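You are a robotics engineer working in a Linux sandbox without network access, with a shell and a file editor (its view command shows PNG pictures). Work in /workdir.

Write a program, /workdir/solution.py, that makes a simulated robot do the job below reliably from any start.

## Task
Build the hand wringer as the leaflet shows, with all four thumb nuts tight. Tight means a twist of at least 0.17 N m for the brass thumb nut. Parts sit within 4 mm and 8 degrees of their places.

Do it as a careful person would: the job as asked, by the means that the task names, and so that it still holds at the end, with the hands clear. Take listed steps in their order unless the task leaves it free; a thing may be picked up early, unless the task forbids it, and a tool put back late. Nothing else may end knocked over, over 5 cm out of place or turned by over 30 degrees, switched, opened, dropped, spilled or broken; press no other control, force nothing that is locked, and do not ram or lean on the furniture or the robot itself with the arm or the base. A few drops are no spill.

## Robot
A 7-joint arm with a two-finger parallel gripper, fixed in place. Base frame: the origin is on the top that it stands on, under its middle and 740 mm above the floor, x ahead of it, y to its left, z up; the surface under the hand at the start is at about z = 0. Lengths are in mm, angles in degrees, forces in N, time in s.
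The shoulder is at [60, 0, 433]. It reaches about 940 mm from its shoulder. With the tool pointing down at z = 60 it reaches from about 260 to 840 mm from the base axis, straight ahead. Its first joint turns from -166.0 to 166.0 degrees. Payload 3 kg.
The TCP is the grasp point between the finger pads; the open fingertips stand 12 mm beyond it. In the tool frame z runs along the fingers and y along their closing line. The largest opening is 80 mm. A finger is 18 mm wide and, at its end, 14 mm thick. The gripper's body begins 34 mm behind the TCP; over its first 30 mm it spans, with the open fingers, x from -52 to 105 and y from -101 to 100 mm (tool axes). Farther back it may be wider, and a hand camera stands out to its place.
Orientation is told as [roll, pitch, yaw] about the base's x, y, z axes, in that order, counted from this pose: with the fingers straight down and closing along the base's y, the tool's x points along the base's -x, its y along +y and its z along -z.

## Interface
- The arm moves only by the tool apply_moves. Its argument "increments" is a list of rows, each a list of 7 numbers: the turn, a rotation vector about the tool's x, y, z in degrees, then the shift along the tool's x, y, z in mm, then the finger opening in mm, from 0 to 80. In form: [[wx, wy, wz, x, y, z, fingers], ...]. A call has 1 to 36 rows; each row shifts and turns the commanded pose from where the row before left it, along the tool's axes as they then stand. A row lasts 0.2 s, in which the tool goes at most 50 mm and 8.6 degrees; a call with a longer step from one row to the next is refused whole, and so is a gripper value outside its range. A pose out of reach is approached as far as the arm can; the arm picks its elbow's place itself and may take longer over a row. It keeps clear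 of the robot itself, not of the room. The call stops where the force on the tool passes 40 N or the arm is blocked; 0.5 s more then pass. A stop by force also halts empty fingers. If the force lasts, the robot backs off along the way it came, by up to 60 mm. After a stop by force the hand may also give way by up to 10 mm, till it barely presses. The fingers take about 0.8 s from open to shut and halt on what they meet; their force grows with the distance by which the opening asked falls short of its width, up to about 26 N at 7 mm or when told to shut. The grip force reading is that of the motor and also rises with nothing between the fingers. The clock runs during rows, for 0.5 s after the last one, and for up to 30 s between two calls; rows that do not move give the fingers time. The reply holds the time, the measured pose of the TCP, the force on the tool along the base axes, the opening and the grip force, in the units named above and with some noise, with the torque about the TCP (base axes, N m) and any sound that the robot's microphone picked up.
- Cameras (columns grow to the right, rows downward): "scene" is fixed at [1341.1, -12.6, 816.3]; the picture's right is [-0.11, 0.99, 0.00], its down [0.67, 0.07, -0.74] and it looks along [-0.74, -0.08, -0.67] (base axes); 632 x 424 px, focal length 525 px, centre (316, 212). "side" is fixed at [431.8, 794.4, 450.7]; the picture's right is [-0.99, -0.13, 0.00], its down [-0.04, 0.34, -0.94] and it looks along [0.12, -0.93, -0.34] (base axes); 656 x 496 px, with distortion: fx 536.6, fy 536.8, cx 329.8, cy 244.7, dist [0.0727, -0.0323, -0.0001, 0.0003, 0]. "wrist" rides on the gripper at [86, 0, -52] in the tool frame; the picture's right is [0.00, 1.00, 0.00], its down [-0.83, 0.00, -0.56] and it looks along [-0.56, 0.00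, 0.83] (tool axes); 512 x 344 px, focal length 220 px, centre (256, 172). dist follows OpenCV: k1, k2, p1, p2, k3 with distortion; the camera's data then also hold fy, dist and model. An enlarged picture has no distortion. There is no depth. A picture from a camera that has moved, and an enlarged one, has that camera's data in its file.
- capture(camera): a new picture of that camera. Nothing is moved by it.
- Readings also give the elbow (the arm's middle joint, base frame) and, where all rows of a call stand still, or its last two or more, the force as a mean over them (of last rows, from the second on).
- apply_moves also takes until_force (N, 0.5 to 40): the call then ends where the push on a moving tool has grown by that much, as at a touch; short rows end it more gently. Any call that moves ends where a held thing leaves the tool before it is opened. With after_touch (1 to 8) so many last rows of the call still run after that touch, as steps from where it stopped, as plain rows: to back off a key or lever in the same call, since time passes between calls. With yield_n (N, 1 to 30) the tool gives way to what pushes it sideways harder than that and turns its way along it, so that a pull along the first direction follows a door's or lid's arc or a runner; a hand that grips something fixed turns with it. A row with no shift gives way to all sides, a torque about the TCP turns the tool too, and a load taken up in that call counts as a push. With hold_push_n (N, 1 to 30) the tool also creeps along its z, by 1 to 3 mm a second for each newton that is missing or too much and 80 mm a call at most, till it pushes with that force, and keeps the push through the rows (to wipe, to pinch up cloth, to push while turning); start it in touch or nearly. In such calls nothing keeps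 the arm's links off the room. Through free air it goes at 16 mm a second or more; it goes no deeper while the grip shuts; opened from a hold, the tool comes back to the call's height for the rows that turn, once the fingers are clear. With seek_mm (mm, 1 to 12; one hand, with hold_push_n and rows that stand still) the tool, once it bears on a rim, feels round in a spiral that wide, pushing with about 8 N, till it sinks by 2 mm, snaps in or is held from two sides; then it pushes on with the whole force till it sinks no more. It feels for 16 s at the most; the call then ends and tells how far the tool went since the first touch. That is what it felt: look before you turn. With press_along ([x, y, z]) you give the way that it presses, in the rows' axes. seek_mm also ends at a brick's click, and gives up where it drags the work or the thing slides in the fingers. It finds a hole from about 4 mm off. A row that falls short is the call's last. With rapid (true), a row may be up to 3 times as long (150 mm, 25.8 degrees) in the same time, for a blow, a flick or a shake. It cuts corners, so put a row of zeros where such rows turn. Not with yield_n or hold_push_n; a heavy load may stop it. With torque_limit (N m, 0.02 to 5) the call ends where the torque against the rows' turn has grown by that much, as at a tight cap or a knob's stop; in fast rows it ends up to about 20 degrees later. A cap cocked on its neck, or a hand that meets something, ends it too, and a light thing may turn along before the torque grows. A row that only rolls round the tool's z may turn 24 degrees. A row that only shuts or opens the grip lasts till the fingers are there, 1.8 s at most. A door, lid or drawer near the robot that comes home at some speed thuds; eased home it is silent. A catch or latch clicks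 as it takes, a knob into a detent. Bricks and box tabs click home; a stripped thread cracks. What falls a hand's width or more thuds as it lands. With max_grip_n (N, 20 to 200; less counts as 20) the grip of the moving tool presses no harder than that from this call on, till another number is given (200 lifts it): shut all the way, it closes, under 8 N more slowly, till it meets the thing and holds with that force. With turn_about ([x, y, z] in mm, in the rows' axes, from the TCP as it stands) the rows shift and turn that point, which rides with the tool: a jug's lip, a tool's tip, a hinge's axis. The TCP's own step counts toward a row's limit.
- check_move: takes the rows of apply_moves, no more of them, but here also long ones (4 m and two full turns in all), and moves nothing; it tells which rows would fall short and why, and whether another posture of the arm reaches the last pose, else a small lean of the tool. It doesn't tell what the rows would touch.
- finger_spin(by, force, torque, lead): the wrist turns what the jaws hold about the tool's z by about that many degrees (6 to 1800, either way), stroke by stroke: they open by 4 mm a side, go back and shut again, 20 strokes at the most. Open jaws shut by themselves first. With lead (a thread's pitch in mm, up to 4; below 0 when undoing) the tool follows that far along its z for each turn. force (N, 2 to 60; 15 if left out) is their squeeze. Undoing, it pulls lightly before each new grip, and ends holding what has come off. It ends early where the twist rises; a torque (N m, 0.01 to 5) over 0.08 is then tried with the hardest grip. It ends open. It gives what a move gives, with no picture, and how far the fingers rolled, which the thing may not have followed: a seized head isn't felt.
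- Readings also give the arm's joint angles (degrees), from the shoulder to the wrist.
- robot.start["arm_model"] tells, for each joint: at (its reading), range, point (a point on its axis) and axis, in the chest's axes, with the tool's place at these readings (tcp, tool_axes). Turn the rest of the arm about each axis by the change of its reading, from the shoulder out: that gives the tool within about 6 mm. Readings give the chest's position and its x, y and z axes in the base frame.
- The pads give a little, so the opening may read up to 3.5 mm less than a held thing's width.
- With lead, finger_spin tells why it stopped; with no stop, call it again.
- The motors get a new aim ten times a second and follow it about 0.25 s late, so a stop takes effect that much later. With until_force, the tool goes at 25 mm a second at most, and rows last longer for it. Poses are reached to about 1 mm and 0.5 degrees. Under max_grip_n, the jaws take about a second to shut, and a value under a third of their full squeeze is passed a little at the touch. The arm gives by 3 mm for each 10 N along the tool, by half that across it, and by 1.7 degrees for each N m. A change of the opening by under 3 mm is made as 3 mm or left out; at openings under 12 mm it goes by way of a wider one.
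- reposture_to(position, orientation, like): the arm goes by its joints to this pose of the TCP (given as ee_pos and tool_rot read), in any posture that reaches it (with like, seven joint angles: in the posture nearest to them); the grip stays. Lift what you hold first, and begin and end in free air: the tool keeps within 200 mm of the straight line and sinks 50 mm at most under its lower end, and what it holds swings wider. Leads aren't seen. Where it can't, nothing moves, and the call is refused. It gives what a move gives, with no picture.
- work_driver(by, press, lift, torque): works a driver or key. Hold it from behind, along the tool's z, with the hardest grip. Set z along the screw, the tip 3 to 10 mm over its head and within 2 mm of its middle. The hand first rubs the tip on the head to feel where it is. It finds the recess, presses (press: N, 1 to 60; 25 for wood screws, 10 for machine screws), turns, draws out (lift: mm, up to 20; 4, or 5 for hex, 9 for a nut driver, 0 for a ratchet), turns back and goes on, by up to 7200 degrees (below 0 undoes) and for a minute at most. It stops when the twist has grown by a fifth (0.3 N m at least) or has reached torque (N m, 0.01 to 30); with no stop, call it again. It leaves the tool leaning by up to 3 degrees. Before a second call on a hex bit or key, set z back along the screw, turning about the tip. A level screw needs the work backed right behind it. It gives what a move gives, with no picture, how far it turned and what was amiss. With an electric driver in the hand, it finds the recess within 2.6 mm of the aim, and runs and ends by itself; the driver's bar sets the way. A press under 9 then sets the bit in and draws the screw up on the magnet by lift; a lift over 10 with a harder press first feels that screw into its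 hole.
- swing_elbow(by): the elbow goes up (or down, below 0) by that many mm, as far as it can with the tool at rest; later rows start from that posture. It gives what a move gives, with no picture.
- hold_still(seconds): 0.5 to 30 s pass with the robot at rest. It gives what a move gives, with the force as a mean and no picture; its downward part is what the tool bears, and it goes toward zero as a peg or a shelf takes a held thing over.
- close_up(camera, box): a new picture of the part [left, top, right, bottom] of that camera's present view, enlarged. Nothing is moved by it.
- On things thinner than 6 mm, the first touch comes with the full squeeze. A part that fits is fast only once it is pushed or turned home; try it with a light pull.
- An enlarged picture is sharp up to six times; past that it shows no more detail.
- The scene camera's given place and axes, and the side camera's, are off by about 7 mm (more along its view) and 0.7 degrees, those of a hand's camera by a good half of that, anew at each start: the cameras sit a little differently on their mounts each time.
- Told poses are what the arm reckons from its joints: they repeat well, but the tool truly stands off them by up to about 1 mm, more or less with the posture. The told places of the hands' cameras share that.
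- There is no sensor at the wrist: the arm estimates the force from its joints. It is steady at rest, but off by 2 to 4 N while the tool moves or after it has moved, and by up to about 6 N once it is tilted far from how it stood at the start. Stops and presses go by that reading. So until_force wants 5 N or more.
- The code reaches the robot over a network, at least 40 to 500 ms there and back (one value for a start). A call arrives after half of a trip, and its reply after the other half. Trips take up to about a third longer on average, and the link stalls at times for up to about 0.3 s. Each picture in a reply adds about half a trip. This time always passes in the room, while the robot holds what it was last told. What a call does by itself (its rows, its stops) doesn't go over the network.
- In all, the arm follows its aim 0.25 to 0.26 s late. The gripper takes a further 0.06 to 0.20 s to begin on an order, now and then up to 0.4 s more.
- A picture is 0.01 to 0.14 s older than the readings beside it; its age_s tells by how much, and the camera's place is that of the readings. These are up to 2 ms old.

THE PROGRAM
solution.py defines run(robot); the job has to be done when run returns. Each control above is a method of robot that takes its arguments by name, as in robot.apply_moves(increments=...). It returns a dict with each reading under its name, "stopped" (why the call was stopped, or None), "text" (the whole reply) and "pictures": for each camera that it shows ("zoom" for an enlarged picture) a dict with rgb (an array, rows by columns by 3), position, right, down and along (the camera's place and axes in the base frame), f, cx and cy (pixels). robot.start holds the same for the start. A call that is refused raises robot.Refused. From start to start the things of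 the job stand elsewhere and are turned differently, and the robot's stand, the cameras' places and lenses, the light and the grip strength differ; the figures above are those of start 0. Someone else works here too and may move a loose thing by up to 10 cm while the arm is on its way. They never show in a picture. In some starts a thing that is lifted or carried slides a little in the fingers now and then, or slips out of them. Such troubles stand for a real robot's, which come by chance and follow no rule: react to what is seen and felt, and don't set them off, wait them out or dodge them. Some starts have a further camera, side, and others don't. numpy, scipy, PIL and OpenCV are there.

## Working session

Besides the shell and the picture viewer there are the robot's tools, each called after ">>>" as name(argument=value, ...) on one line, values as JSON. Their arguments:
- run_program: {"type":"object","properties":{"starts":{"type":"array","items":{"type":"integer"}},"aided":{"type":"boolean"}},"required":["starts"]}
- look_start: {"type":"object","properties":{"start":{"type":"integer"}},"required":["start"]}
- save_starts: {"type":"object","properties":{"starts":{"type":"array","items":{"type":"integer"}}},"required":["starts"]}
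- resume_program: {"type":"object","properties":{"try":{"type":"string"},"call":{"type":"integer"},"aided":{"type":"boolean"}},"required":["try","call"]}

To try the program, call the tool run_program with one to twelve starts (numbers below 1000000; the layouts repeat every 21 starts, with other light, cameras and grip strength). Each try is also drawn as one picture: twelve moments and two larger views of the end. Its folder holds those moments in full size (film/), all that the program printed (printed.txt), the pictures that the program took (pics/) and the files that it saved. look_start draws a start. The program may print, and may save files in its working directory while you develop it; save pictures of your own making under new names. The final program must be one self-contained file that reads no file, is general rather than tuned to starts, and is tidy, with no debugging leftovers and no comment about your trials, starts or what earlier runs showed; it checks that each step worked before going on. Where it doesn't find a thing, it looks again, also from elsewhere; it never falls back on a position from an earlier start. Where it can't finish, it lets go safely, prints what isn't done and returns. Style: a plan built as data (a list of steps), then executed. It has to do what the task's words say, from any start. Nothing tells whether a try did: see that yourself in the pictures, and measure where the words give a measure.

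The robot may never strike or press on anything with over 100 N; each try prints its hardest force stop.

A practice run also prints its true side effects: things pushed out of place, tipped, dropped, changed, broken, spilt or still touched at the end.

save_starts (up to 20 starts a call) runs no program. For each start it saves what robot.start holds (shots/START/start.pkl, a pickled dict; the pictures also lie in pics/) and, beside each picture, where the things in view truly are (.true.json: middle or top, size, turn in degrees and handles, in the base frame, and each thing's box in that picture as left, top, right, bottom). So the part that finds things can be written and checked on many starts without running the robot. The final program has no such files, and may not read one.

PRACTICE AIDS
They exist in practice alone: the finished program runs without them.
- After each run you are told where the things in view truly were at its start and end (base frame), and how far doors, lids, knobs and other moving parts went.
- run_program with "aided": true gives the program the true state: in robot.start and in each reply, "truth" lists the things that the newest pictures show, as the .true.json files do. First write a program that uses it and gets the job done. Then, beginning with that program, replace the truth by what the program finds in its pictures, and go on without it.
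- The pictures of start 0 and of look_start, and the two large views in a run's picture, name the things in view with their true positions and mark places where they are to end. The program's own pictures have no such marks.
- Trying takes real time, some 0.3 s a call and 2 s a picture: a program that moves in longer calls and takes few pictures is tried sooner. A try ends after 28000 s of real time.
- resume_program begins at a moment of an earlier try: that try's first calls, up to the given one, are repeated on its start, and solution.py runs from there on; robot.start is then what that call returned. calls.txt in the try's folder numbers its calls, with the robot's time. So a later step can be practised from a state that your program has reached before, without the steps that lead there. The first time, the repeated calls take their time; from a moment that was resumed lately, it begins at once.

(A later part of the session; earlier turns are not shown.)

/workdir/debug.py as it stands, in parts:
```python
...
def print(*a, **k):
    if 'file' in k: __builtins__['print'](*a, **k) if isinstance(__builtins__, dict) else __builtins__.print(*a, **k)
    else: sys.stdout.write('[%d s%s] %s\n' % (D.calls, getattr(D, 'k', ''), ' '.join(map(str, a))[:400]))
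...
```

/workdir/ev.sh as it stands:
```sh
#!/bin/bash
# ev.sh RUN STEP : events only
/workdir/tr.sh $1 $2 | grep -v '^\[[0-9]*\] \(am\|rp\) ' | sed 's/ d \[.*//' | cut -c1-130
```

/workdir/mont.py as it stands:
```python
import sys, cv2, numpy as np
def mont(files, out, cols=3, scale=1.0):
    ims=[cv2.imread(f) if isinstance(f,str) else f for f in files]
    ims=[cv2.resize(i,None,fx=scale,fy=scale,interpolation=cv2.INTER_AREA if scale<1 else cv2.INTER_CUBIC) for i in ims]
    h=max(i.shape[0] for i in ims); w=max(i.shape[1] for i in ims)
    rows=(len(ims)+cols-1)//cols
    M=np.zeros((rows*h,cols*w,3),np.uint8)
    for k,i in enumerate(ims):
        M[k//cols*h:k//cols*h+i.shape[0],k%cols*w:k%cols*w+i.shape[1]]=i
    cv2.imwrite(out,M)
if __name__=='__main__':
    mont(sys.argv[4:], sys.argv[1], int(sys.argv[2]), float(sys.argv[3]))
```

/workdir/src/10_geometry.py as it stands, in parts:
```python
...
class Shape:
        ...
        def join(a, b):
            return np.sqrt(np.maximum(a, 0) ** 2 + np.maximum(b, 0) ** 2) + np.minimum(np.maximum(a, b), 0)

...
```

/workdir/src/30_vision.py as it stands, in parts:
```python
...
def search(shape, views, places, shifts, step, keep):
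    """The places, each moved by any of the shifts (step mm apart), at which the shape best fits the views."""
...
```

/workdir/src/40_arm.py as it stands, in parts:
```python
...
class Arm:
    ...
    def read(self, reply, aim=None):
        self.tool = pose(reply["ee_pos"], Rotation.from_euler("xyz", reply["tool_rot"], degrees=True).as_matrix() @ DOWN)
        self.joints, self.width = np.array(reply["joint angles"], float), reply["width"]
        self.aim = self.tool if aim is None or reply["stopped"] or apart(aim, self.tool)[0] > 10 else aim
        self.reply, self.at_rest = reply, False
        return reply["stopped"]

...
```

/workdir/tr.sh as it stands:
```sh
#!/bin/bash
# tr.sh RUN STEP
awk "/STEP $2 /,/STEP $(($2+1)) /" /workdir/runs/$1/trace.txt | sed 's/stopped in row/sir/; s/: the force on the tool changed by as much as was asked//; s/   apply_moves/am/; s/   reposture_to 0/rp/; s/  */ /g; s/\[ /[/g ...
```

```bash
cd /workdir; ./ev.sh 049_start42 2 | awk -F'[][]' '$2>=186 && $2<=1000' | grep -v "fit .* frame" | cut -c1-100 | awk 'NR<=34 || /SETB/ || /score 0.[4-9]/' | head -70
```

```text
[186] INJECT lower block up 60 over False
[188] SETBACK the lower block has slipped out of the jaws
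[201] examine lower block nothing at [571.26 -151.83 19.09]
[213] examine 64 lower block 3 score 0.17 [697.2 -95.6 11.1] up [-1. -0.01 -0.02] 37s
[217] fit 65 feed board pic 68 score 0.94 at [765.84 -136.38 0.4 ] yaw -45.9
[226] examine 66 lower block 3 score 0.22 [749.3 -468.4 25.5] up [-0.86 0.5 0.01] 43s
[235] examine lower block nothing at [778.19 -465.78 65.71]
[259] examine 67 lower block 3 score 0.11 [746.5 -317.6 21.4] up [-0.88 -0.02 -0.48] 40s
[268] examine 68 lower block 3 score 0.24 [686.4 -447.9 24.6] up [-1. -0.01 0.01] 28s
[277] SETBACK the camera can't be brought there
[277] examine 69 lower block 2 score 0.20 [768.6 -497.2 60.7] up [-0.5 0.86 -0.01] 25s
[295] examine lower block nothing at [636.82 -109.13 18.65]
[304] examine 70 lower block 3 score 0.26 [797.2 -340.6 24.9] up [-0.83 -0.03 0.55] 29s
[313] examine 71 lower block 3 score 0.19 [791.4 -351.6 57.7] up [-0.48 0.88 0.08] 28s
[326] examine 72 lower block 3 score 0.13 [566.3 -231.7 18.8] up [-0.82 -0.15 -0.55] 25s
[339] examine lower block nothing at [762.85 -408.91 19.6 ]
[351] examine 73 lower block 3 score 0.14 [804.7 -205.4 13. ] up [-1. 0. -0.08] 12s
[360] examine 74 lower block 3 score 0.23 [783.5 -196.2 14.5] up [-0.88 -0.01 -0.47] 24s
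[372] examine 75 lower block 3 score 0.23 [742.7 -319.7 20.4] up [-0.5 0.86 -0. ] 29s
[372] SETBACK the arm can't get at the lower block
[377] fit 76 feed board pic 121 score 0.55 at [703.16 -164.97 0.18] yaw -43.0
[378] fit 77 feed board pic 122 score 0.89 at [766.03 -136.5 0.38] yaw -45.9
[387] examine 78 lower block 3 score 0.15 [571.2 -154.1 15.9] up [-0.91 -0.01 0.42] 22s
[399] examine 79 lower block 3 score 0.13 [552.3 -217.3 24.5] up [-0.9 -0.02 -0.44] 28s
[409] examine 80 feed board 3 score 0.84 [702.7 -165. 5.3] up [0. 0.01 1. ] 6s
[409] truth feed board [702.0, -166.0, 5.0] tilt 0
[418] SETBACK the camera can't be brought there
[418] examine 81 lower block 2 score 0.30 [743.7 -461.5 25.6] up [-0.77 -0.39 -0.5 ] 15s
[427] examine lower block nothing at [775. -473.74 66.75]
[439] examine 82 lower block 3 score 0.14 [639.9 -129. 11.1] up [-0.85 -0.03 -0.53] 14s
[448] examine 83 lower block 3 score 0.22 [748.1 -306.9 25.5] up [-0.76 -0.39 -0.53] 23s
[457] examine 84 lower block 3 score 0.35 [803.1 -341.4 26.5] up [-0.75 0.44 0.49] 20s
[466] SETBACK the camera can't be brought there
[466] examine lower block nothing at [729.96 -561.59 28.79]
[514] SETBACK the camera can't be brought there
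[560] SETBACK the arm can't get at the lower block
[565] fit 91 thumb nut pic 184 score 0.48 at [616.04 -34.16 0.77] yaw -0.0
[566] fit 92 feed board pic 185 score 0.73 at [765.79 -136.08 0.19] yaw -45.9
[588] fit 94 feed board pic 193 score 0.94 at [702.75 -165.07 0.27] yaw -43.1
[600] SETBACK the camera can't be brought there
[615] SETBACK the camera can't be brought there
[621] SETBACK the camera can't be brought there
[627] SETBACK the camera can't be brought there
[748] SETBACK the camera can't be brought there
[884] SETBACK the camera can't be brought there
[884] examine 118 lower block 2 score 0.51 [744. -462.8 30. ] up [-0.99 0.11 0. ] 10s
[887] SETBACK the camera can't be brought there
[891] SETBACK the lower block is no longer where it lay
[901] SETBACK the camera can't be brought there
[907] SETBACK the camera can't be brought there
[944] examine 123 thumb nut 3 score 0.89 [616.5 -34.5 7.7] up [0. -0. 1.] 3s
[978] fit 126 feed board pic 322 score 0.78 at [766.41 -136.29 0.14] yaw -45.9
[987] examine 127 lower block 3 score 0.63 [797.4 -336.1 37.5] up [-1. -0. 0.] 14s
[991] fit 128 lower block pic 326 score 0.41 at [797.17 -329.99 37.48] yaw -126.4
[995] SETBACK the jaws have not closed on the lower block
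```

```bash
cd /workdir; cat > sl.py <<'E'
import re,glob,collections,numpy as np,sys
seen=set();starts=collections.defaultdict(int)
for f in sorted(glob.glob('runs/0[3-9]*_*/trace.txt')):
    if int(f[5:8])<int(sys.argv[1]): continue
    L=open(f).read().split('\n'); fr=None; inj=False; out=[]; grab=None
    for i,l in enumerate(L):
        m=re.search(r'fit \d+ frame .* at \[\s*(\S+)\s+(\S+)',l)
        if m: fr=np.array([float(m[1]),float(m[2])])
        m=re.search(r'(apply_moves|reposture_to) (\d+) (\S*) t(\d+) \[\s*(\S+)\s+(\S+)\s+([^\s\]]+)',l)
        if m:
            last=(m[1][0],int(m[4]),np.array([float(m[k]) for k in (5,6,7)]))
            if m[3]=='25': grab=last
        if 'INJECT' in l: inj=True
        m=re.search('SETBACK the (.*) has slipped',l)
        if m:
            if not inj and grab and fr is not None: out.append('%s %s dt%d z%d f%d%s'%(m[1].split()[-1][:5],last[0],last[1]-grab[1],last[2][2],np.linalg.norm(last[2][:2]-fr),'!'*int(np.linalg.norm(last[2][:2]-fr)<140 and last[2][2]>100)))
            inj=False
    if out: print(f[5:-10],' | '.join(out))
E
python3 sl.py 36
```

```text
036_start15 yoke a dt0 z44 f217 | board a dt3 z199 f188
036_start20 rolle a dt0 z72 f309
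036_start8 tray a dt3 z149 f415 | nut a dt0 z34 f207 | nut a dt2 z121 f155
040_start10 block a dt4 z131 f309 | board a dt0 z45 f143 | rolle a dt2 z116 f268
040_start14 block a dt1 z78 f250
043_start12 board r dt2 z118 f139!
043_start5 block a dt2 z128 f281
043_start6 tray a dt9 z184 f70! | yoke a dt0 z42 f233 | yoke a dt0 z45 f208
043_start8 tray a dt64 z41 f2
043_start9 block a dt2 z102 f242 | block a dt8 z129 f302
048_start1 board a dt2 z161 f138!
048_start12 block a dt3 z168 f293 | block a dt2 z165 f289 | block a dt1 z95 f293
048_start13 nut a dt0 z38 f268 | board a dt4 z214 f137!
048_start28 block a dt2 z133 f194 | block r dt4 z145 f184
048_start6 buffe a dt0 z48 f241 | buffe r dt2 z43 f235
048_start9 tray a dt2 z111 f362 | tray a dt0 z49 f366 | block a dt12 z46 f195 | nut r dt2 z173 f98! | nut a dt2 z118 f122! | nut a dt0 z39 f115 | board r dt5 z215 f54!
049_start44 tray a dt2 z132 f409 | tray a dt10 z183 f75! | tray a dt2 z126 f13! | block a dt16 z103 f112!
049_start47 nut r dt4 z212 f221
```

```bash
cd /workdir; python3 mont.py v/m.png 1 1.0 runs/049_start50/fits/050.jpg runs/049_start51/fits/089.jpg runs/049_start44/fits/043.jpg
```

```text
(no output)
```

View /workdir/v/m.png

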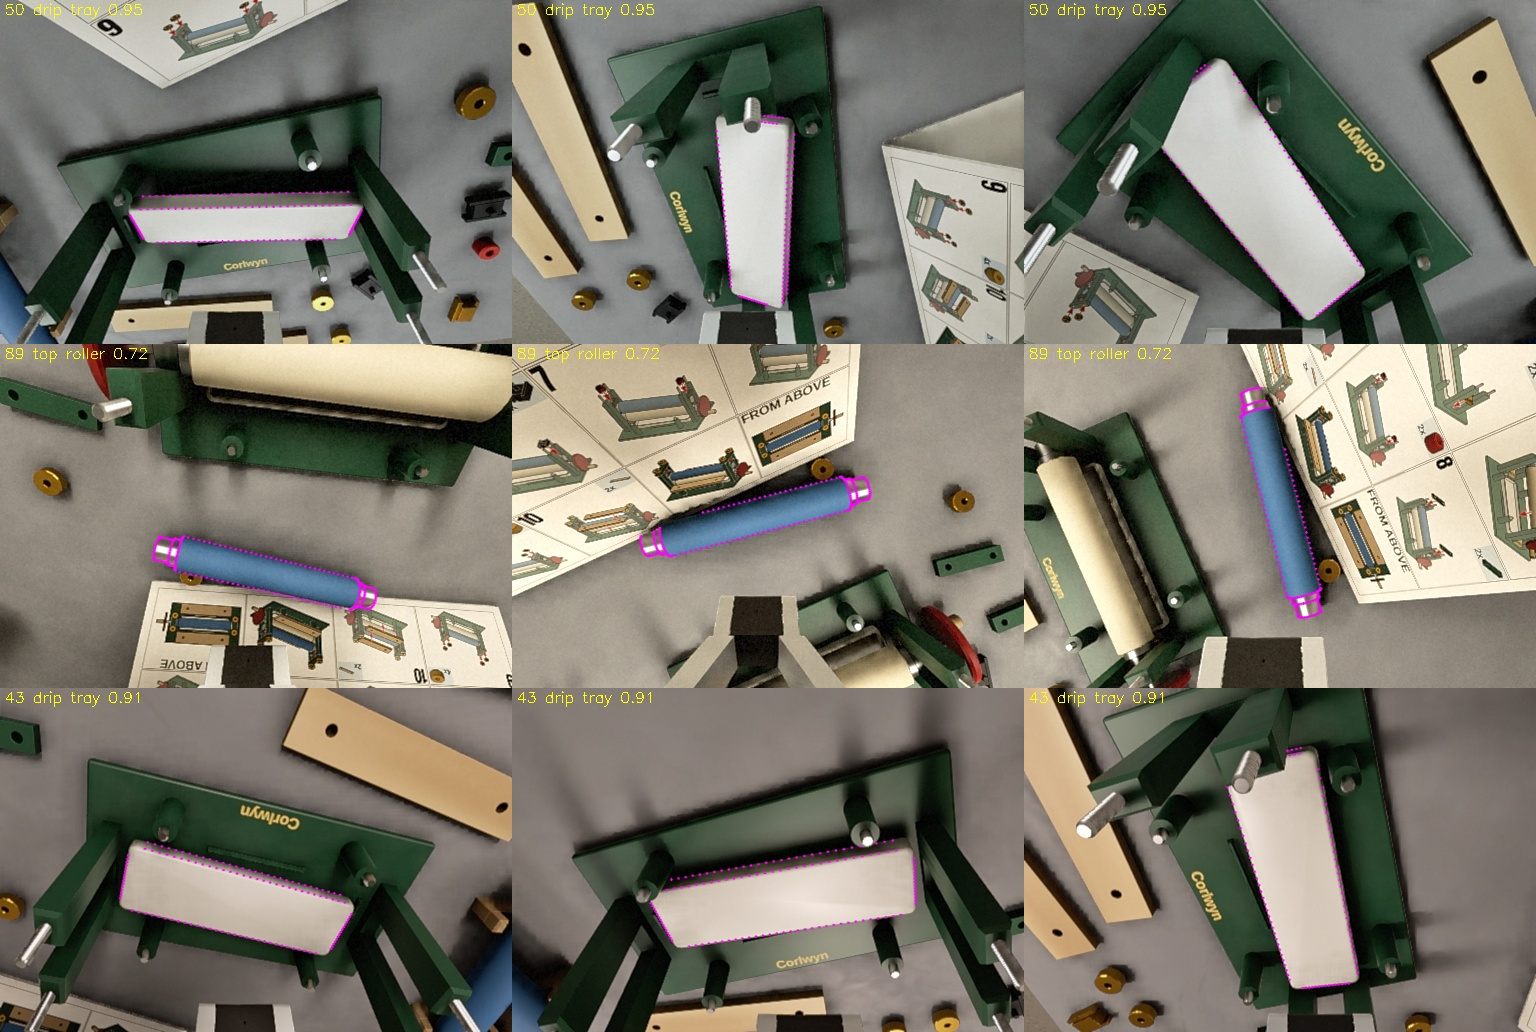

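```bash
cd /workdir; wc -l src/*.py; cat src/70_job.py
```

```text
   254 src/10_geometry.py
   305 src/20_parts.py
   235 src/30_vision.py
   304 src/40_arm.py
   328 src/50_eyes.py
   314 src/60_plan.py
   532 src/70_job.py
  2272 total


# ---------------------------------------------------------------- doing the job

TRIES = 10
TIGHT = 0.185  # N m: the twist that a nut has to stand
LEAD, STROKE = 1.0, 255.0


class Job:
    """load is what the jaws hold, bench the outline of the used part of the table, drawn how far the rack has come."""

    def __init__(self, robot):
        self.robot, self.arm = robot, Arm(robot)
        self.scene = Scene(self.arm, [Thing(STAND, np.eye(4))])
        self.eyes, self.planner = Eyes(robot, self.arm, self.scene), Planner(self.arm, self.scene)
        self.load, self.bench, self.drawn = None, None, 0.0
        self.built, self.trouble = {}, None

    # ------------------------------------------------------------ moving

    def check(self, stopped):
        """Raises a setback if the last move was stopped, or if the load has left the jaws."""
        if self.load and self.arm.width < self.load.grip.width - 6:
            thing, self.load = self.load.thing, None
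            self.forget([thing], self.arm.tool)
            raise Setback(f"the {thing.kind.name} has slipped out of the jaws")
        if self.load:
            self.load.thing.place = self.arm.tool @ self.load.in_hand
        if stopped:
            raise Setback(f"the arm was stopped: {stopped}")

    def move(self, tool, mm=15.0):
        self.check(self.arm.slide(tool, mm))

    def feel(self, tool, mm=5.0, force=10.0):
        """Moves slowly toward a pose till it touches something; tells how far it is left from the pose."""
        left = apart(self.arm.tool, tool)[0]
        while True:
            before, stopped = left, self.arm.slide(tool, mm, until_force=force)
            self.check(None)
            left = apart(self.arm.tool, tool)[0]
            if not stopped or left < 1.5 or left > before - 1.5:
                return left

    def travel(self, joints):
        arm = self.arm
        route = None if joints is None else self.scene.route(joints, arm.width, self.load)
        if route is None:
            raise Setback("there is no free way for the arm")
        up, down = route
        for posture in up:
            self.move(arm.forward(posture)[0])
        self.check(arm.swing(down[0]))
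        for posture in down[1:]:
            self.move(arm.forward(posture)[0], 12)

    def face(self, points, distance, skip=(), unlike=(), pitch=20):
        """Brings the camera to where it sees the points, with the tool turned otherwise than in the poses unlike."""
        for farther in (0, 50, 100, 160):
            postures = [joints for joints in self.eyes.viewpoints(points, distance + farther, skip, self.load, pitch)
                        if all(apart(self.arm.forward(joints)[0], tool)[1] > 70 for tool in unlike)]
            for joints in postures[:3]:
                if self.scene.route(joints, self.arm.width, self.load):
                    return self.travel(joints)
        raise Setback("the camera can't be brought there")

    # ------------------------------------------------------------ looking round

    def look_over(self):
        """Finds the frame and the leaflet, moving the arm out of the picture if need be."""
        arm, picture = self.arm, self.robot.start["pictures"]["scene"]
        for share in (1.0, 0.55, 0.8, None):
            frame, leaflet = overview(picture)
            if leaflet is not None:
                self.scene.things += [Thing(FRAME, frame), Thing(LEAFLET, leaflet)]
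                return
            if share:
                self.move(shifted(arm.tool, (315 - arm.tool[2, 3]) * Z))
                target = (arm.tool if frame is None else frame)[:3, 3] * (share, share, 0)
                target *= max(1, 330 / np.linalg.norm(target))
                joints = arm.posture(pose(target + 315 * Z, arm.tool[:3, :3]))
                if joints is not None:
                    self.check(arm.swing(joints))
                picture = self.robot.capture(camera="scene")["pictures"]["scene"]
        raise Setback("the frame and the leaflet are not to be seen")

    def find_frame(self, spread, turn):
        frame = self.scene.frame
        for distance in (380, 440, 330):
            self.face(carry(frame.place, FRAME.shape.corners), distance, [frame])
            view = self.eyes.picture()
            self.eyes.learn_table(view)
            score, place = self.eyes.locate(frame, spread, turn, view)
            if score > FOUND:
                self.scene.move_frame(place)
                return view
            spread, turn = 130, 45
        raise Setback("the frame is not to be seen")

    def orient(self):
        """Finds the frame, the leaflet and how the camera sits on the hand."""
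        scene, eyes = self.scene, self.eyes
        scene.things[1:] = []
        self.look_over()
        leaflet, before = scene.all_of(LEAFLET)[0], scene.frame.place
        behind = (inverse(before) @ self.arm.tool)[1, 3] - 120
        if behind > 0:
            self.move(shifted(self.arm.tool, -behind * before[:3, 1]))
        views = [self.find_frame(45, 6)]
        leaflet.place = scene.frame.place @ inverse(before) @ leaflet.place
        for side, count in ((1, 4), (-1, 2)):
            cheek, taken = carry(scene.frame.place, grid((0, 25, 0), 25) + (side * 112, 0, 130)), []
            with contextlib.suppress(Setback):
                for _ in range(count):
                    self.face(cheek, 150, [scene.frame], taken)
                    taken.append(self.arm.tool)
                    views.append(eyes.picture())
        if len(views) < 4 or eyes.calibrate(views) < FOUND:
            raise Setback("the views of the frame don't agree")
        self.face(carry(leaflet.place, grid((230, 20, 0), 20) - 20 * Y), 380)
        score, place = eyes.locate(leaflet, 25, 5, eyes.picture())
        if score > FOUND:
            leaflet.place = place

    def missing(self):
        """The kinds of which the plan needs more than are known."""
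        wanted = collections.Counter(step.kind for step in PLAN)
        return [kind for kind, count in wanted.items() if len(self.scene.all_of(kind)) < count]

    def forget(self, things, place):
        """Strikes things off the scene, to be looked for from this place outward."""
        self.scene.things = [thing for thing in self.scene.things if thing not in things]
        self.trouble = place[:3, 3] * (1, 1, 0)

    def examine(self, kind, point):
        """Looks at a point from up to three sides, and adds the thing to the scene if it lies there."""
        scene, tools, views, span = self.scene, [], [], 0.5 * kind.size + 22
        with contextlib.suppress(Setback):
            for _ in range(3):
                self.face(point + grid((span / 2, span / 2, 0), span / 4), 215 + 0.4 * kind.size, unlike=tools, pitch=0)
                tools.append(self.arm.tool)
                view = self.eyes.picture(point + grid((1, 1, 1), 1) * (span, span, 20))
                views.append(self.eyes.expect(Thing(kind, pose(point)), view))
        room = len(views) > 1 and carve(kind, views, point, scene)
        score, place = fit_tumbled(kind, views, *room, scene) if room else (0, None)
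        if score > (SURE if kind.size > 100 else FOUND):
            crossed = [t for t in scene.things if t.kind is not RACK and kind.shape.gap(t.kind.shape, inverse(place) @ t.place, 0) < -3]
            if all(t.kind.grips and t.seat is None for t in crossed):
                self.forget(crossed, place)
                scene.add(Thing(kind, settled(kind, place)))

    def find_anew(self, thing):
        """Looks how a thing has come to lie."""
        self.forget([thing], thing.place)
        self.examine(thing.kind, carry(thing.place, thing.kind.shape.middle))
        self.survey()

    def call_roll(self, view, unchecked):
        """Looks again at the unchecked parts in a view that lie near the place of trouble or don't show their colour."""
        for thing in [thing for thing in self.scene.strewn() if thing in unchecked]:
            core = carry(thing.place, thing.kind.shape.core)
            view.cover(self.eyes.bodies(thing))
            if view.shows(core).mean() < 0.8 or apart(thing.place, view.camera)[0] > 450:
                continue
            unchecked.remove(thing)
            if np.linalg.norm(core - self.trouble, axis=1).min() < 60 or view.at(view.likeness(thing.kind.colour), core).mean() < 0.5:
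                score, thing.place = self.eyes.locate(thing, 10, 15)
                if score < SURE:
                    self.scene.things.remove(thing)
        view.cover(self.eyes.bodies())

    def retrieve(self, view, tried):
        """Examines the points of a view at which a lost thing may lie, but for those tried."""
        suspects = [(kind, point) for kind in self.missing() for point in self.eyes.suspects(view, kind)]
        for kind, point in sorted(suspects, key=lambda suspect: np.linalg.norm(suspect[1] - self.trouble)):
            if kind in self.missing() and all(np.linalg.norm(point - other) > 18 for other in tried[kind]):
                tried[kind].append(point)
                self.examine(kind, point)
        return np.zeros((0, 3))

    def survey(self):
        """Looks over the bench, from the place of trouble outward, till all parts are known or it has been everywhere."""
        scene, eyes, first = self.scene, self.eyes, self.bench is None
        tried, unchecked = collections.defaultdict(list), scene.strewn()
        points = carry(scene.frame.place, grid((690, 300, 0), 30) + (0, -60, 8 if first else 18))
        points = points[(np.linalg.norm((points - self.arm.points[0])[:, :2], axis=1) < 900) & (points[:, 0] > 120)]
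        x, y, _ = carry(inverse(scene.all_of(LEAFLET)[0].place), points).T
        points = points[(np.abs(x) > 220) | (y < -5)]
        points = points[in_sight(points, np.array([600, 0, 5000]), eyes.bodies()[1:]) if first else scene.distance(points) > 2]
        seed = scene.frame.place[:3, 3] if self.trouble is None else self.trouble
        weights, leads = np.exp(-np.linalg.norm(points - seed, axis=1) / 160), np.zeros(len(points), bool)
        near = np.linalg.norm(points[:, None] - points, axis=2) < 110
        for look in range(16):
            if look and not self.missing():
                break
            patch = near[np.argmax(near @ (weights * np.where(leads, 100, 1)))]
            unseen = patch & (first | (weights > 0.1 * weights[patch].max()))
            weights[patch] *= 0.2
            leads[patch] = False
            try:
                self.face(points[unseen], 340)
            except Setback:
                weights[patch] *= 0.01
                continue
            view = eyes.picture()
            view.gauge(eyes.table, eyes.bodies()[1:])
            view.cover(eyes.bodies())
            self.trouble = seed
            if not first:
                self.call_roll(view, unchecked)
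            doubts = eyes.spot(view, self.missing) if first else self.retrieve(view, tried)
            doubted = np.linalg.norm(points[:, None] - doubts[::5], axis=2).min(1, initial=99) < 45
            seen = view.inside(view.project(points), 20) & (np.linalg.norm(points - view.camera[:3, 3], axis=1) < 500)
            for shift in grid((12, 12, 0), 12)[::2]:
                seen &= view.shows(points + shift)
            weights[seen & ~doubted] *= 0.01
            leads |= doubted
        self.trouble = None
        if first:
            corners = [carry(thing.place, thing.kind.shape.corners) for thing in scene.things[1:]]
            self.bench = ConvexHull(np.vstack([[np.zeros(3)], *corners])[:, :2]).equations

    # ------------------------------------------------------------ taking and laying down

    def go_over(self, thing, joints, opening):
        """Brings the hand over a thing and takes a close look at it; tells how far off it was, in mm and degrees."""
        if self.scene.clearance(self.arm.joints, opening) > 5:
            self.arm.jaws(opening)
        self.travel(joints)
        score, place = self.eyes.locate(thing, 8, 12)
        if score < FOUND:
            self.forget([thing], thing.place)
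            raise Setback(f"the {thing.kind.name} is no longer where it lay")
        if not thing.kind.period and abs(place[2, 2]) > 0.99:
            place = pose(place[:3, 3], thing.place[:3, :3])
        off = apart(thing.place, place)
        self.scene.move(thing, place)
        return off

    def reach_for(self, take):
        """Brings the open jaws round a thing."""
        arm, thing = self.arm, take.thing
        distance, angle = self.go_over(thing, take.joints, take.opening)
        if distance > 2.5 or angle > 3:
            take = self.planner.take(thing, take.grip)
            if take is None:
                raise Setback(f"the {thing.kind.name} has to be taken another way")
        tool = thing.place @ take.grip.tool
        if abs(take.opening - arm.opening) > 1:
            arm.jaws(take.opening)
        self.move(between(tool, tool @ standoff(thing.kind), 0.6), 10)
        if self.feel(tool) > 3:
            self.planner.failed.append(tool)
            self.trouble = tool[:3, 3]
            raise Setback(f"something is in the way of the jaws at the {thing.kind.name}")

    def grasp(self, take):
        arm, thing, grip = self.arm, take.thing, take.grip
        self.reach_for(take)
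        arm.jaws(0)
        if not -5 < arm.width - grip.width < 2:
            self.planner.failed.append(arm.tool)
            self.trouble = arm.tool[:3, 3]
            arm.jaws(take.opening)
            raise Setback(f"the jaws have not closed on the {thing.kind.name}")
        in_hand = inverse(grip.tool)
        in_hand[[0, 2], 3] = (inverse(arm.tool) @ thing.place)[[0, 2], 3]
        self.load = Load(thing, in_hand, grip, thing.place)

    def lift(self):
        if self.feel(shifted(self.arm.tool, LIFT * Z), force=25) > 4:
            raise Setback(f"the {self.load.thing.kind.name} is caught")

    def let_go(self, place):
        self.load.thing.place, width, self.load = place, self.load.grip.width, None
        self.arm.jaws(width + 5)

    def withdraw(self, kind):
        """Draws the open jaws back from a thing on the table."""
        self.feel(self.arm.tool @ pose((0, 0, -20)), force=15)
        self.move(self.arm.tool @ standoff(kind) @ pose((0, 0, 20)))

    def lay_down(self, place):
        """Lays the load at a place; if it has slid so that the hand has no room there, as if it had not slid."""
        thing, grip = self.load.thing, self.load.grip
        tool = place @ inverse(self.load.in_hand)
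        if not self.planner.follow([shifted(tool, LIFT * Z), tool], grip.width + 5, [thing]):
            tool = place @ grip.tool
        if max(np.array(apart(self.arm.tool, tool)) - (LIFT, 0)) > 5:
            joints = self.arm.posture(tool)
            self.travel(None if joints is None else self.arm.solve(shifted(tool, LIFT * Z), joints))
        if self.feel(shifted(tool, 6 * Z), 2.5, 7) < 1.5:
            self.feel(shifted(tool, -Z), 1, 7)
        self.let_go(place)
        self.withdraw(thing.kind)

    def lay_aside(self, thing):
        take = self.planner.any_take(thing)
        place = take and self.planner.spot(take, self.bench)
        if place is None:
            return False
        self.grasp(take)
        self.lift()
        self.lay_down(place)
        if take.grip.face:
            self.find_anew(thing)
        return True

    def nudge(self, thing):
        """Slides a hemmed-in thing to where it can be taken; tells whether there is a way to."""
        nudge = self.planner.nudge(thing)
        if nudge is None:
            return False
        if self.go_over(thing, nudge.joints, 0)[0] < 3:
            self.arm.jaws(0)
            self.feel(shifted(nudge.tool, 6 * Z))
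            self.feel(shifted(nudge.tool, -2 * Z), 2, 6)
            self.arm.drag(nudge.shift)
            thing.place = shifted(thing.place, nudge.shift)
            self.feel(shifted(self.arm.tool, 6 * Z), force=15)
            self.withdraw(thing.kind)
            self.find_anew(thing)
        return True

    def haul(self, take, distance):
        """Draws the rack along by its top roller."""
        self.grasp(take)
        start, origin, way = self.arm.tool, self.load.origin, self.scene.riders()[0].place[:3, 1]
        self.feel(shifted(start, distance * way), force=18)
        gone = (self.arm.tool - start)[:3, 3] @ way
        self.let_go(origin)
        self.scene.move(take.thing, shifted(origin, gone * way))
        self.drawn += gone
        self.withdraw(TOP_ROLLER)

    def make_room(self, step):
        """Moves things till the step's part can be taken, and returns how to take it."""
        planner = self.planner
        for turn in range(12):
            if turn < 6 and (thing := planner.astray()) and self.lay_aside(thing):
                continue
            if step.kind in ROLLERS and (haul := planner.haul(step, self.drawn)) and haul[1]:
                self.haul(*haul)
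                continue
            if take := planner.ways(step):
                return take
            thing = planner.in_the_way(step, self.drawn)
            if not (thing and self.lay_aside(thing)) and not any(self.nudge(t) for t in self.scene.strewn() if t.kind is step.kind):
                break
        for thing in self.scene.loose(step.kind):
            self.forget([thing], thing.place)
        raise Setback(f"the arm can't get at the {step.kind.name}")

    # ------------------------------------------------------------ building in

    def sight_frame(self, step, spread):
        """Measures the frame round the step's seat."""
        score, frame = self.eyes.frame_near(step.seat[0], 45 + step.kind.size / 2, spread)
        if score < FOUND:
            self.find_frame(130, 45)
            raise Setback("the frame is no longer where it stood")
        self.scene.move_frame(frame)

    def sight_load(self, spread):
        """Measures how the held part sits in the jaws."""
        load = self.load
        score, in_hand = self.eyes.in_hand(load, spread)
        if score < LIKELY:
            raise Setback(f"the {load.thing.kind.name} doesn't sit in the jaws as it should")
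        load.in_hand, load.thing.place = in_hand, self.arm.tool @ in_hand

    def build_in(self, step):
        arm, load = self.arm, self.load
        put = min(self.planner.puts(step, load.grip, [load.thing]), default=None,
                  key=lambda put: put.cost + 0.03 * abs(put.joints[6] - arm.joints[6]))
        if put is None:
            raise Setback(f"the {step.kind.name} can't be built in with this grip")

        def tool_at(height):
            return self.planner.over_seat(step, put.turn, height) @ unrolled(step.kind, load.grip) @ inverse(load.in_hand)

        def short():
            return (arm.tool - tool_at(step.release))[2, 3]

        def sight_load(spread):
            self.sight_load(spread)
            joints = arm.solve(tool_at(step.release), put.joints)
            if joints is None or self.planner.beside(without=[load.thing]).scene.clearance(joints, load.grip.width) < -0.5:
                load.tries = 0
                raise Setback(f"the {step.kind.name} has slid in the jaws")

        self.travel(put.joints)
        if step.aside:
            self.move(shifted(arm.tool, step.aside * self.scene.frame.place[:3, 1]))
        sight_load(6)
        self.sight_frame(step, 6)
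        self.move(tool_at(clear_height(step.kind) - 3), 10)
        if self.feel(tool_at(step.entry + 7)) > 3:
            raise Setback(f"the {step.kind.name} has met something over its seat")
        sight_load(2)
        if step.kind is not BOARD:
            self.sight_frame(step, 2)
        self.move(tool_at(step.entry + 3), 6)
        if self.feel(tool_at(max(step.entry - 6, step.release)), 1, 12) < 1.5:
            self.feel(tool_at(step.release), 4, 12)
        if short() > step.slack / 2:
            arm.seek()
            self.feel(shifted(arm.tool, -max(0, short()) * Z), 4, 12)
        if short() > step.slack:
            raise Setback(f"the {step.kind.name} doesn't go into its seat")
        self.built[step], load.thing.seat = load.thing, flat(*step.seat, put.turn)
        self.let_go(self.scene.frame.place @ load.thing.seat)
        self.rise()

    def inspect(self, step, thing, play=3.5):
        """Whether a part sits in its seat to within play mm, as seen from up to three sides."""
        tools = []
        for _ in range(3):
            self.face(carry(thing.place, thing.kind.shape.skin[::7]), 60 + max(90, thing.kind.size), [thing], tools)
            tools.append(self.arm.tool)
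            self.sight_frame(step, 3)
            score, distance, angle = self.eyes.seated(thing)
            if score > FOUND and distance < play and angle < 7:
                return True
        return False

    def has_fallen_in(self, step):
        """Whether a part that was lost near its seat lies in it."""
        thing = Thing(step.kind, self.scene.frame.place @ flat(*step.seat), flat(*step.seat))
        if step.kind in self.missing() and self.trouble is not None and np.linalg.norm((self.trouble - thing.place[:3, 3])[:2]) < 60:
            self.scene.things.append(thing)
            try:
                if self.inspect(step, thing):
                    self.built[step] = thing
            finally:
                if step not in self.built:
                    self.scene.things.remove(thing)
        return step in self.built

    def fit(self, step):
        """Builds in the step's part, and makes sure that it sits in its place."""
        if step not in self.built and not self.load:
            if self.has_fallen_in(step):
                return
            if step.kind in self.missing() or self.trouble is not None:
                self.survey()
            self.grasp(self.make_room(step))
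            self.lift()
            self.load.tries = 1
        if self.load:
            self.build_in(step)
        thing = self.built[step]
        if not self.inspect(step, thing):
            self.forget([self.built.pop(step)], thing.place)
            raise Setback(f"the {step.kind.name} doesn't sit in its seat")

    def tighten(self, step):
        """Runs a nut down its thread till the pads slip on it, and tries its twist."""
        arm, nut, grip = self.arm, self.built[step], NUT.grips[0]
        put = min(self.planner.puts(step, grip, [nut]), default=None, key=lambda put: put.cost + 0.1 * abs(put.joints[6] - arm.mid_roll))
        if put is None:
            raise Setback("the jaws can't get at the nut")
        opening = grip.width + 10
        arm.jaws(opening)
        self.travel(put.joints)
        self.sight_frame(step, 6)
        if self.feel(self.planner.over_seat(step, put.turn, step.seat[2] - step.thread / 2) @ grip.tool, 3) > 2:
            raise Setback("something is in the way of the jaws at the nut")
        self.check(arm.roll((arm.mid_roll - STROKE / 2 - put.joints[6], opening)))
        start, needed, tight = arm.aim, int((360 * step.thread / LEAD + 120) / STROKE), False
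        for stroke in range(needed + 4):
            self.check(arm.roll((STROKE, 0), (-STROKE, opening)))
            if stroke >= needed:
                tight = arm.resists(TIGHT)
                self.check(arm.roll((yaw_of(inverse(arm.aim) @ start), opening)))
                if tight:
                    break
        self.check(arm.roll((STROKE / 2, opening)))
        nut.seat[2, 3] = step.seat[2] - step.thread
        self.scene.move_frame(self.scene.frame.place)
        self.rise()
        if not tight or not self.inspect(step, nut, 2.5):
            raise Setback("the nut is not yet tight")

    # ------------------------------------------------------------ setbacks

    def rise(self):
        """Lifts the hand straight up, gently at first."""
        self.feel(shifted(self.arm.tool, 25 * Z), force=15)
        self.move(shifted(self.arm.tool, max(0, 200 - self.arm.tool[2, 3]) * Z))

    def recover(self):
        """Brings the hand clear after a setback; a load that has no tries left is laid back, to be taken anew."""
        if self.arm.tool[2, 3] < 250:
            self.feel(shifted(self.arm.tool, 25 * Z), force=15)
        if self.load and self.load.tries:
            self.load.tries -= 1
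        elif self.load:
            self.planner.failed.append(self.load.origin @ self.load.grip.tool)
            self.lay_down(self.load.origin)

    def persist(self, action, *arguments):
        """Does something, beginning anew after each setback; tells whether it got done."""
        for attempt in range(TRIES):
            try:
                if attempt:
                    self.recover()
                action(*arguments)
                return True
            except Setback as setback:
                print(f"Setback: {setback}.")
        return False

    def finish(self):
        """Lays what the jaws still hold back, or else down where it is, and takes the hand clear."""
        if self.load:
            with contextlib.suppress(Setback):
                self.lay_down(self.load.origin)
        if self.load:
            self.feel(shifted(self.arm.tool, -self.arm.tool[2, 3] * Z), 3, 7)
            self.let_go(self.load.thing.place)
        self.move(shifted(self.arm.tool, max(0, 280 - self.arm.tool[2, 3]) * Z))


def run(robot):
    job, todo = Job(robot), list(PLAN)
    if job.persist(job.orient):
        while todo and job.persist(job.fit, todo[0]) and (not todo[0].thread or job.persist(job.tighten, todo[0])):
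            todo.pop(0)
    job.persist(job.finish)
    print("Not done: " + "; ".join(map(str, todo)) if todo else "The wringer is built.")
```

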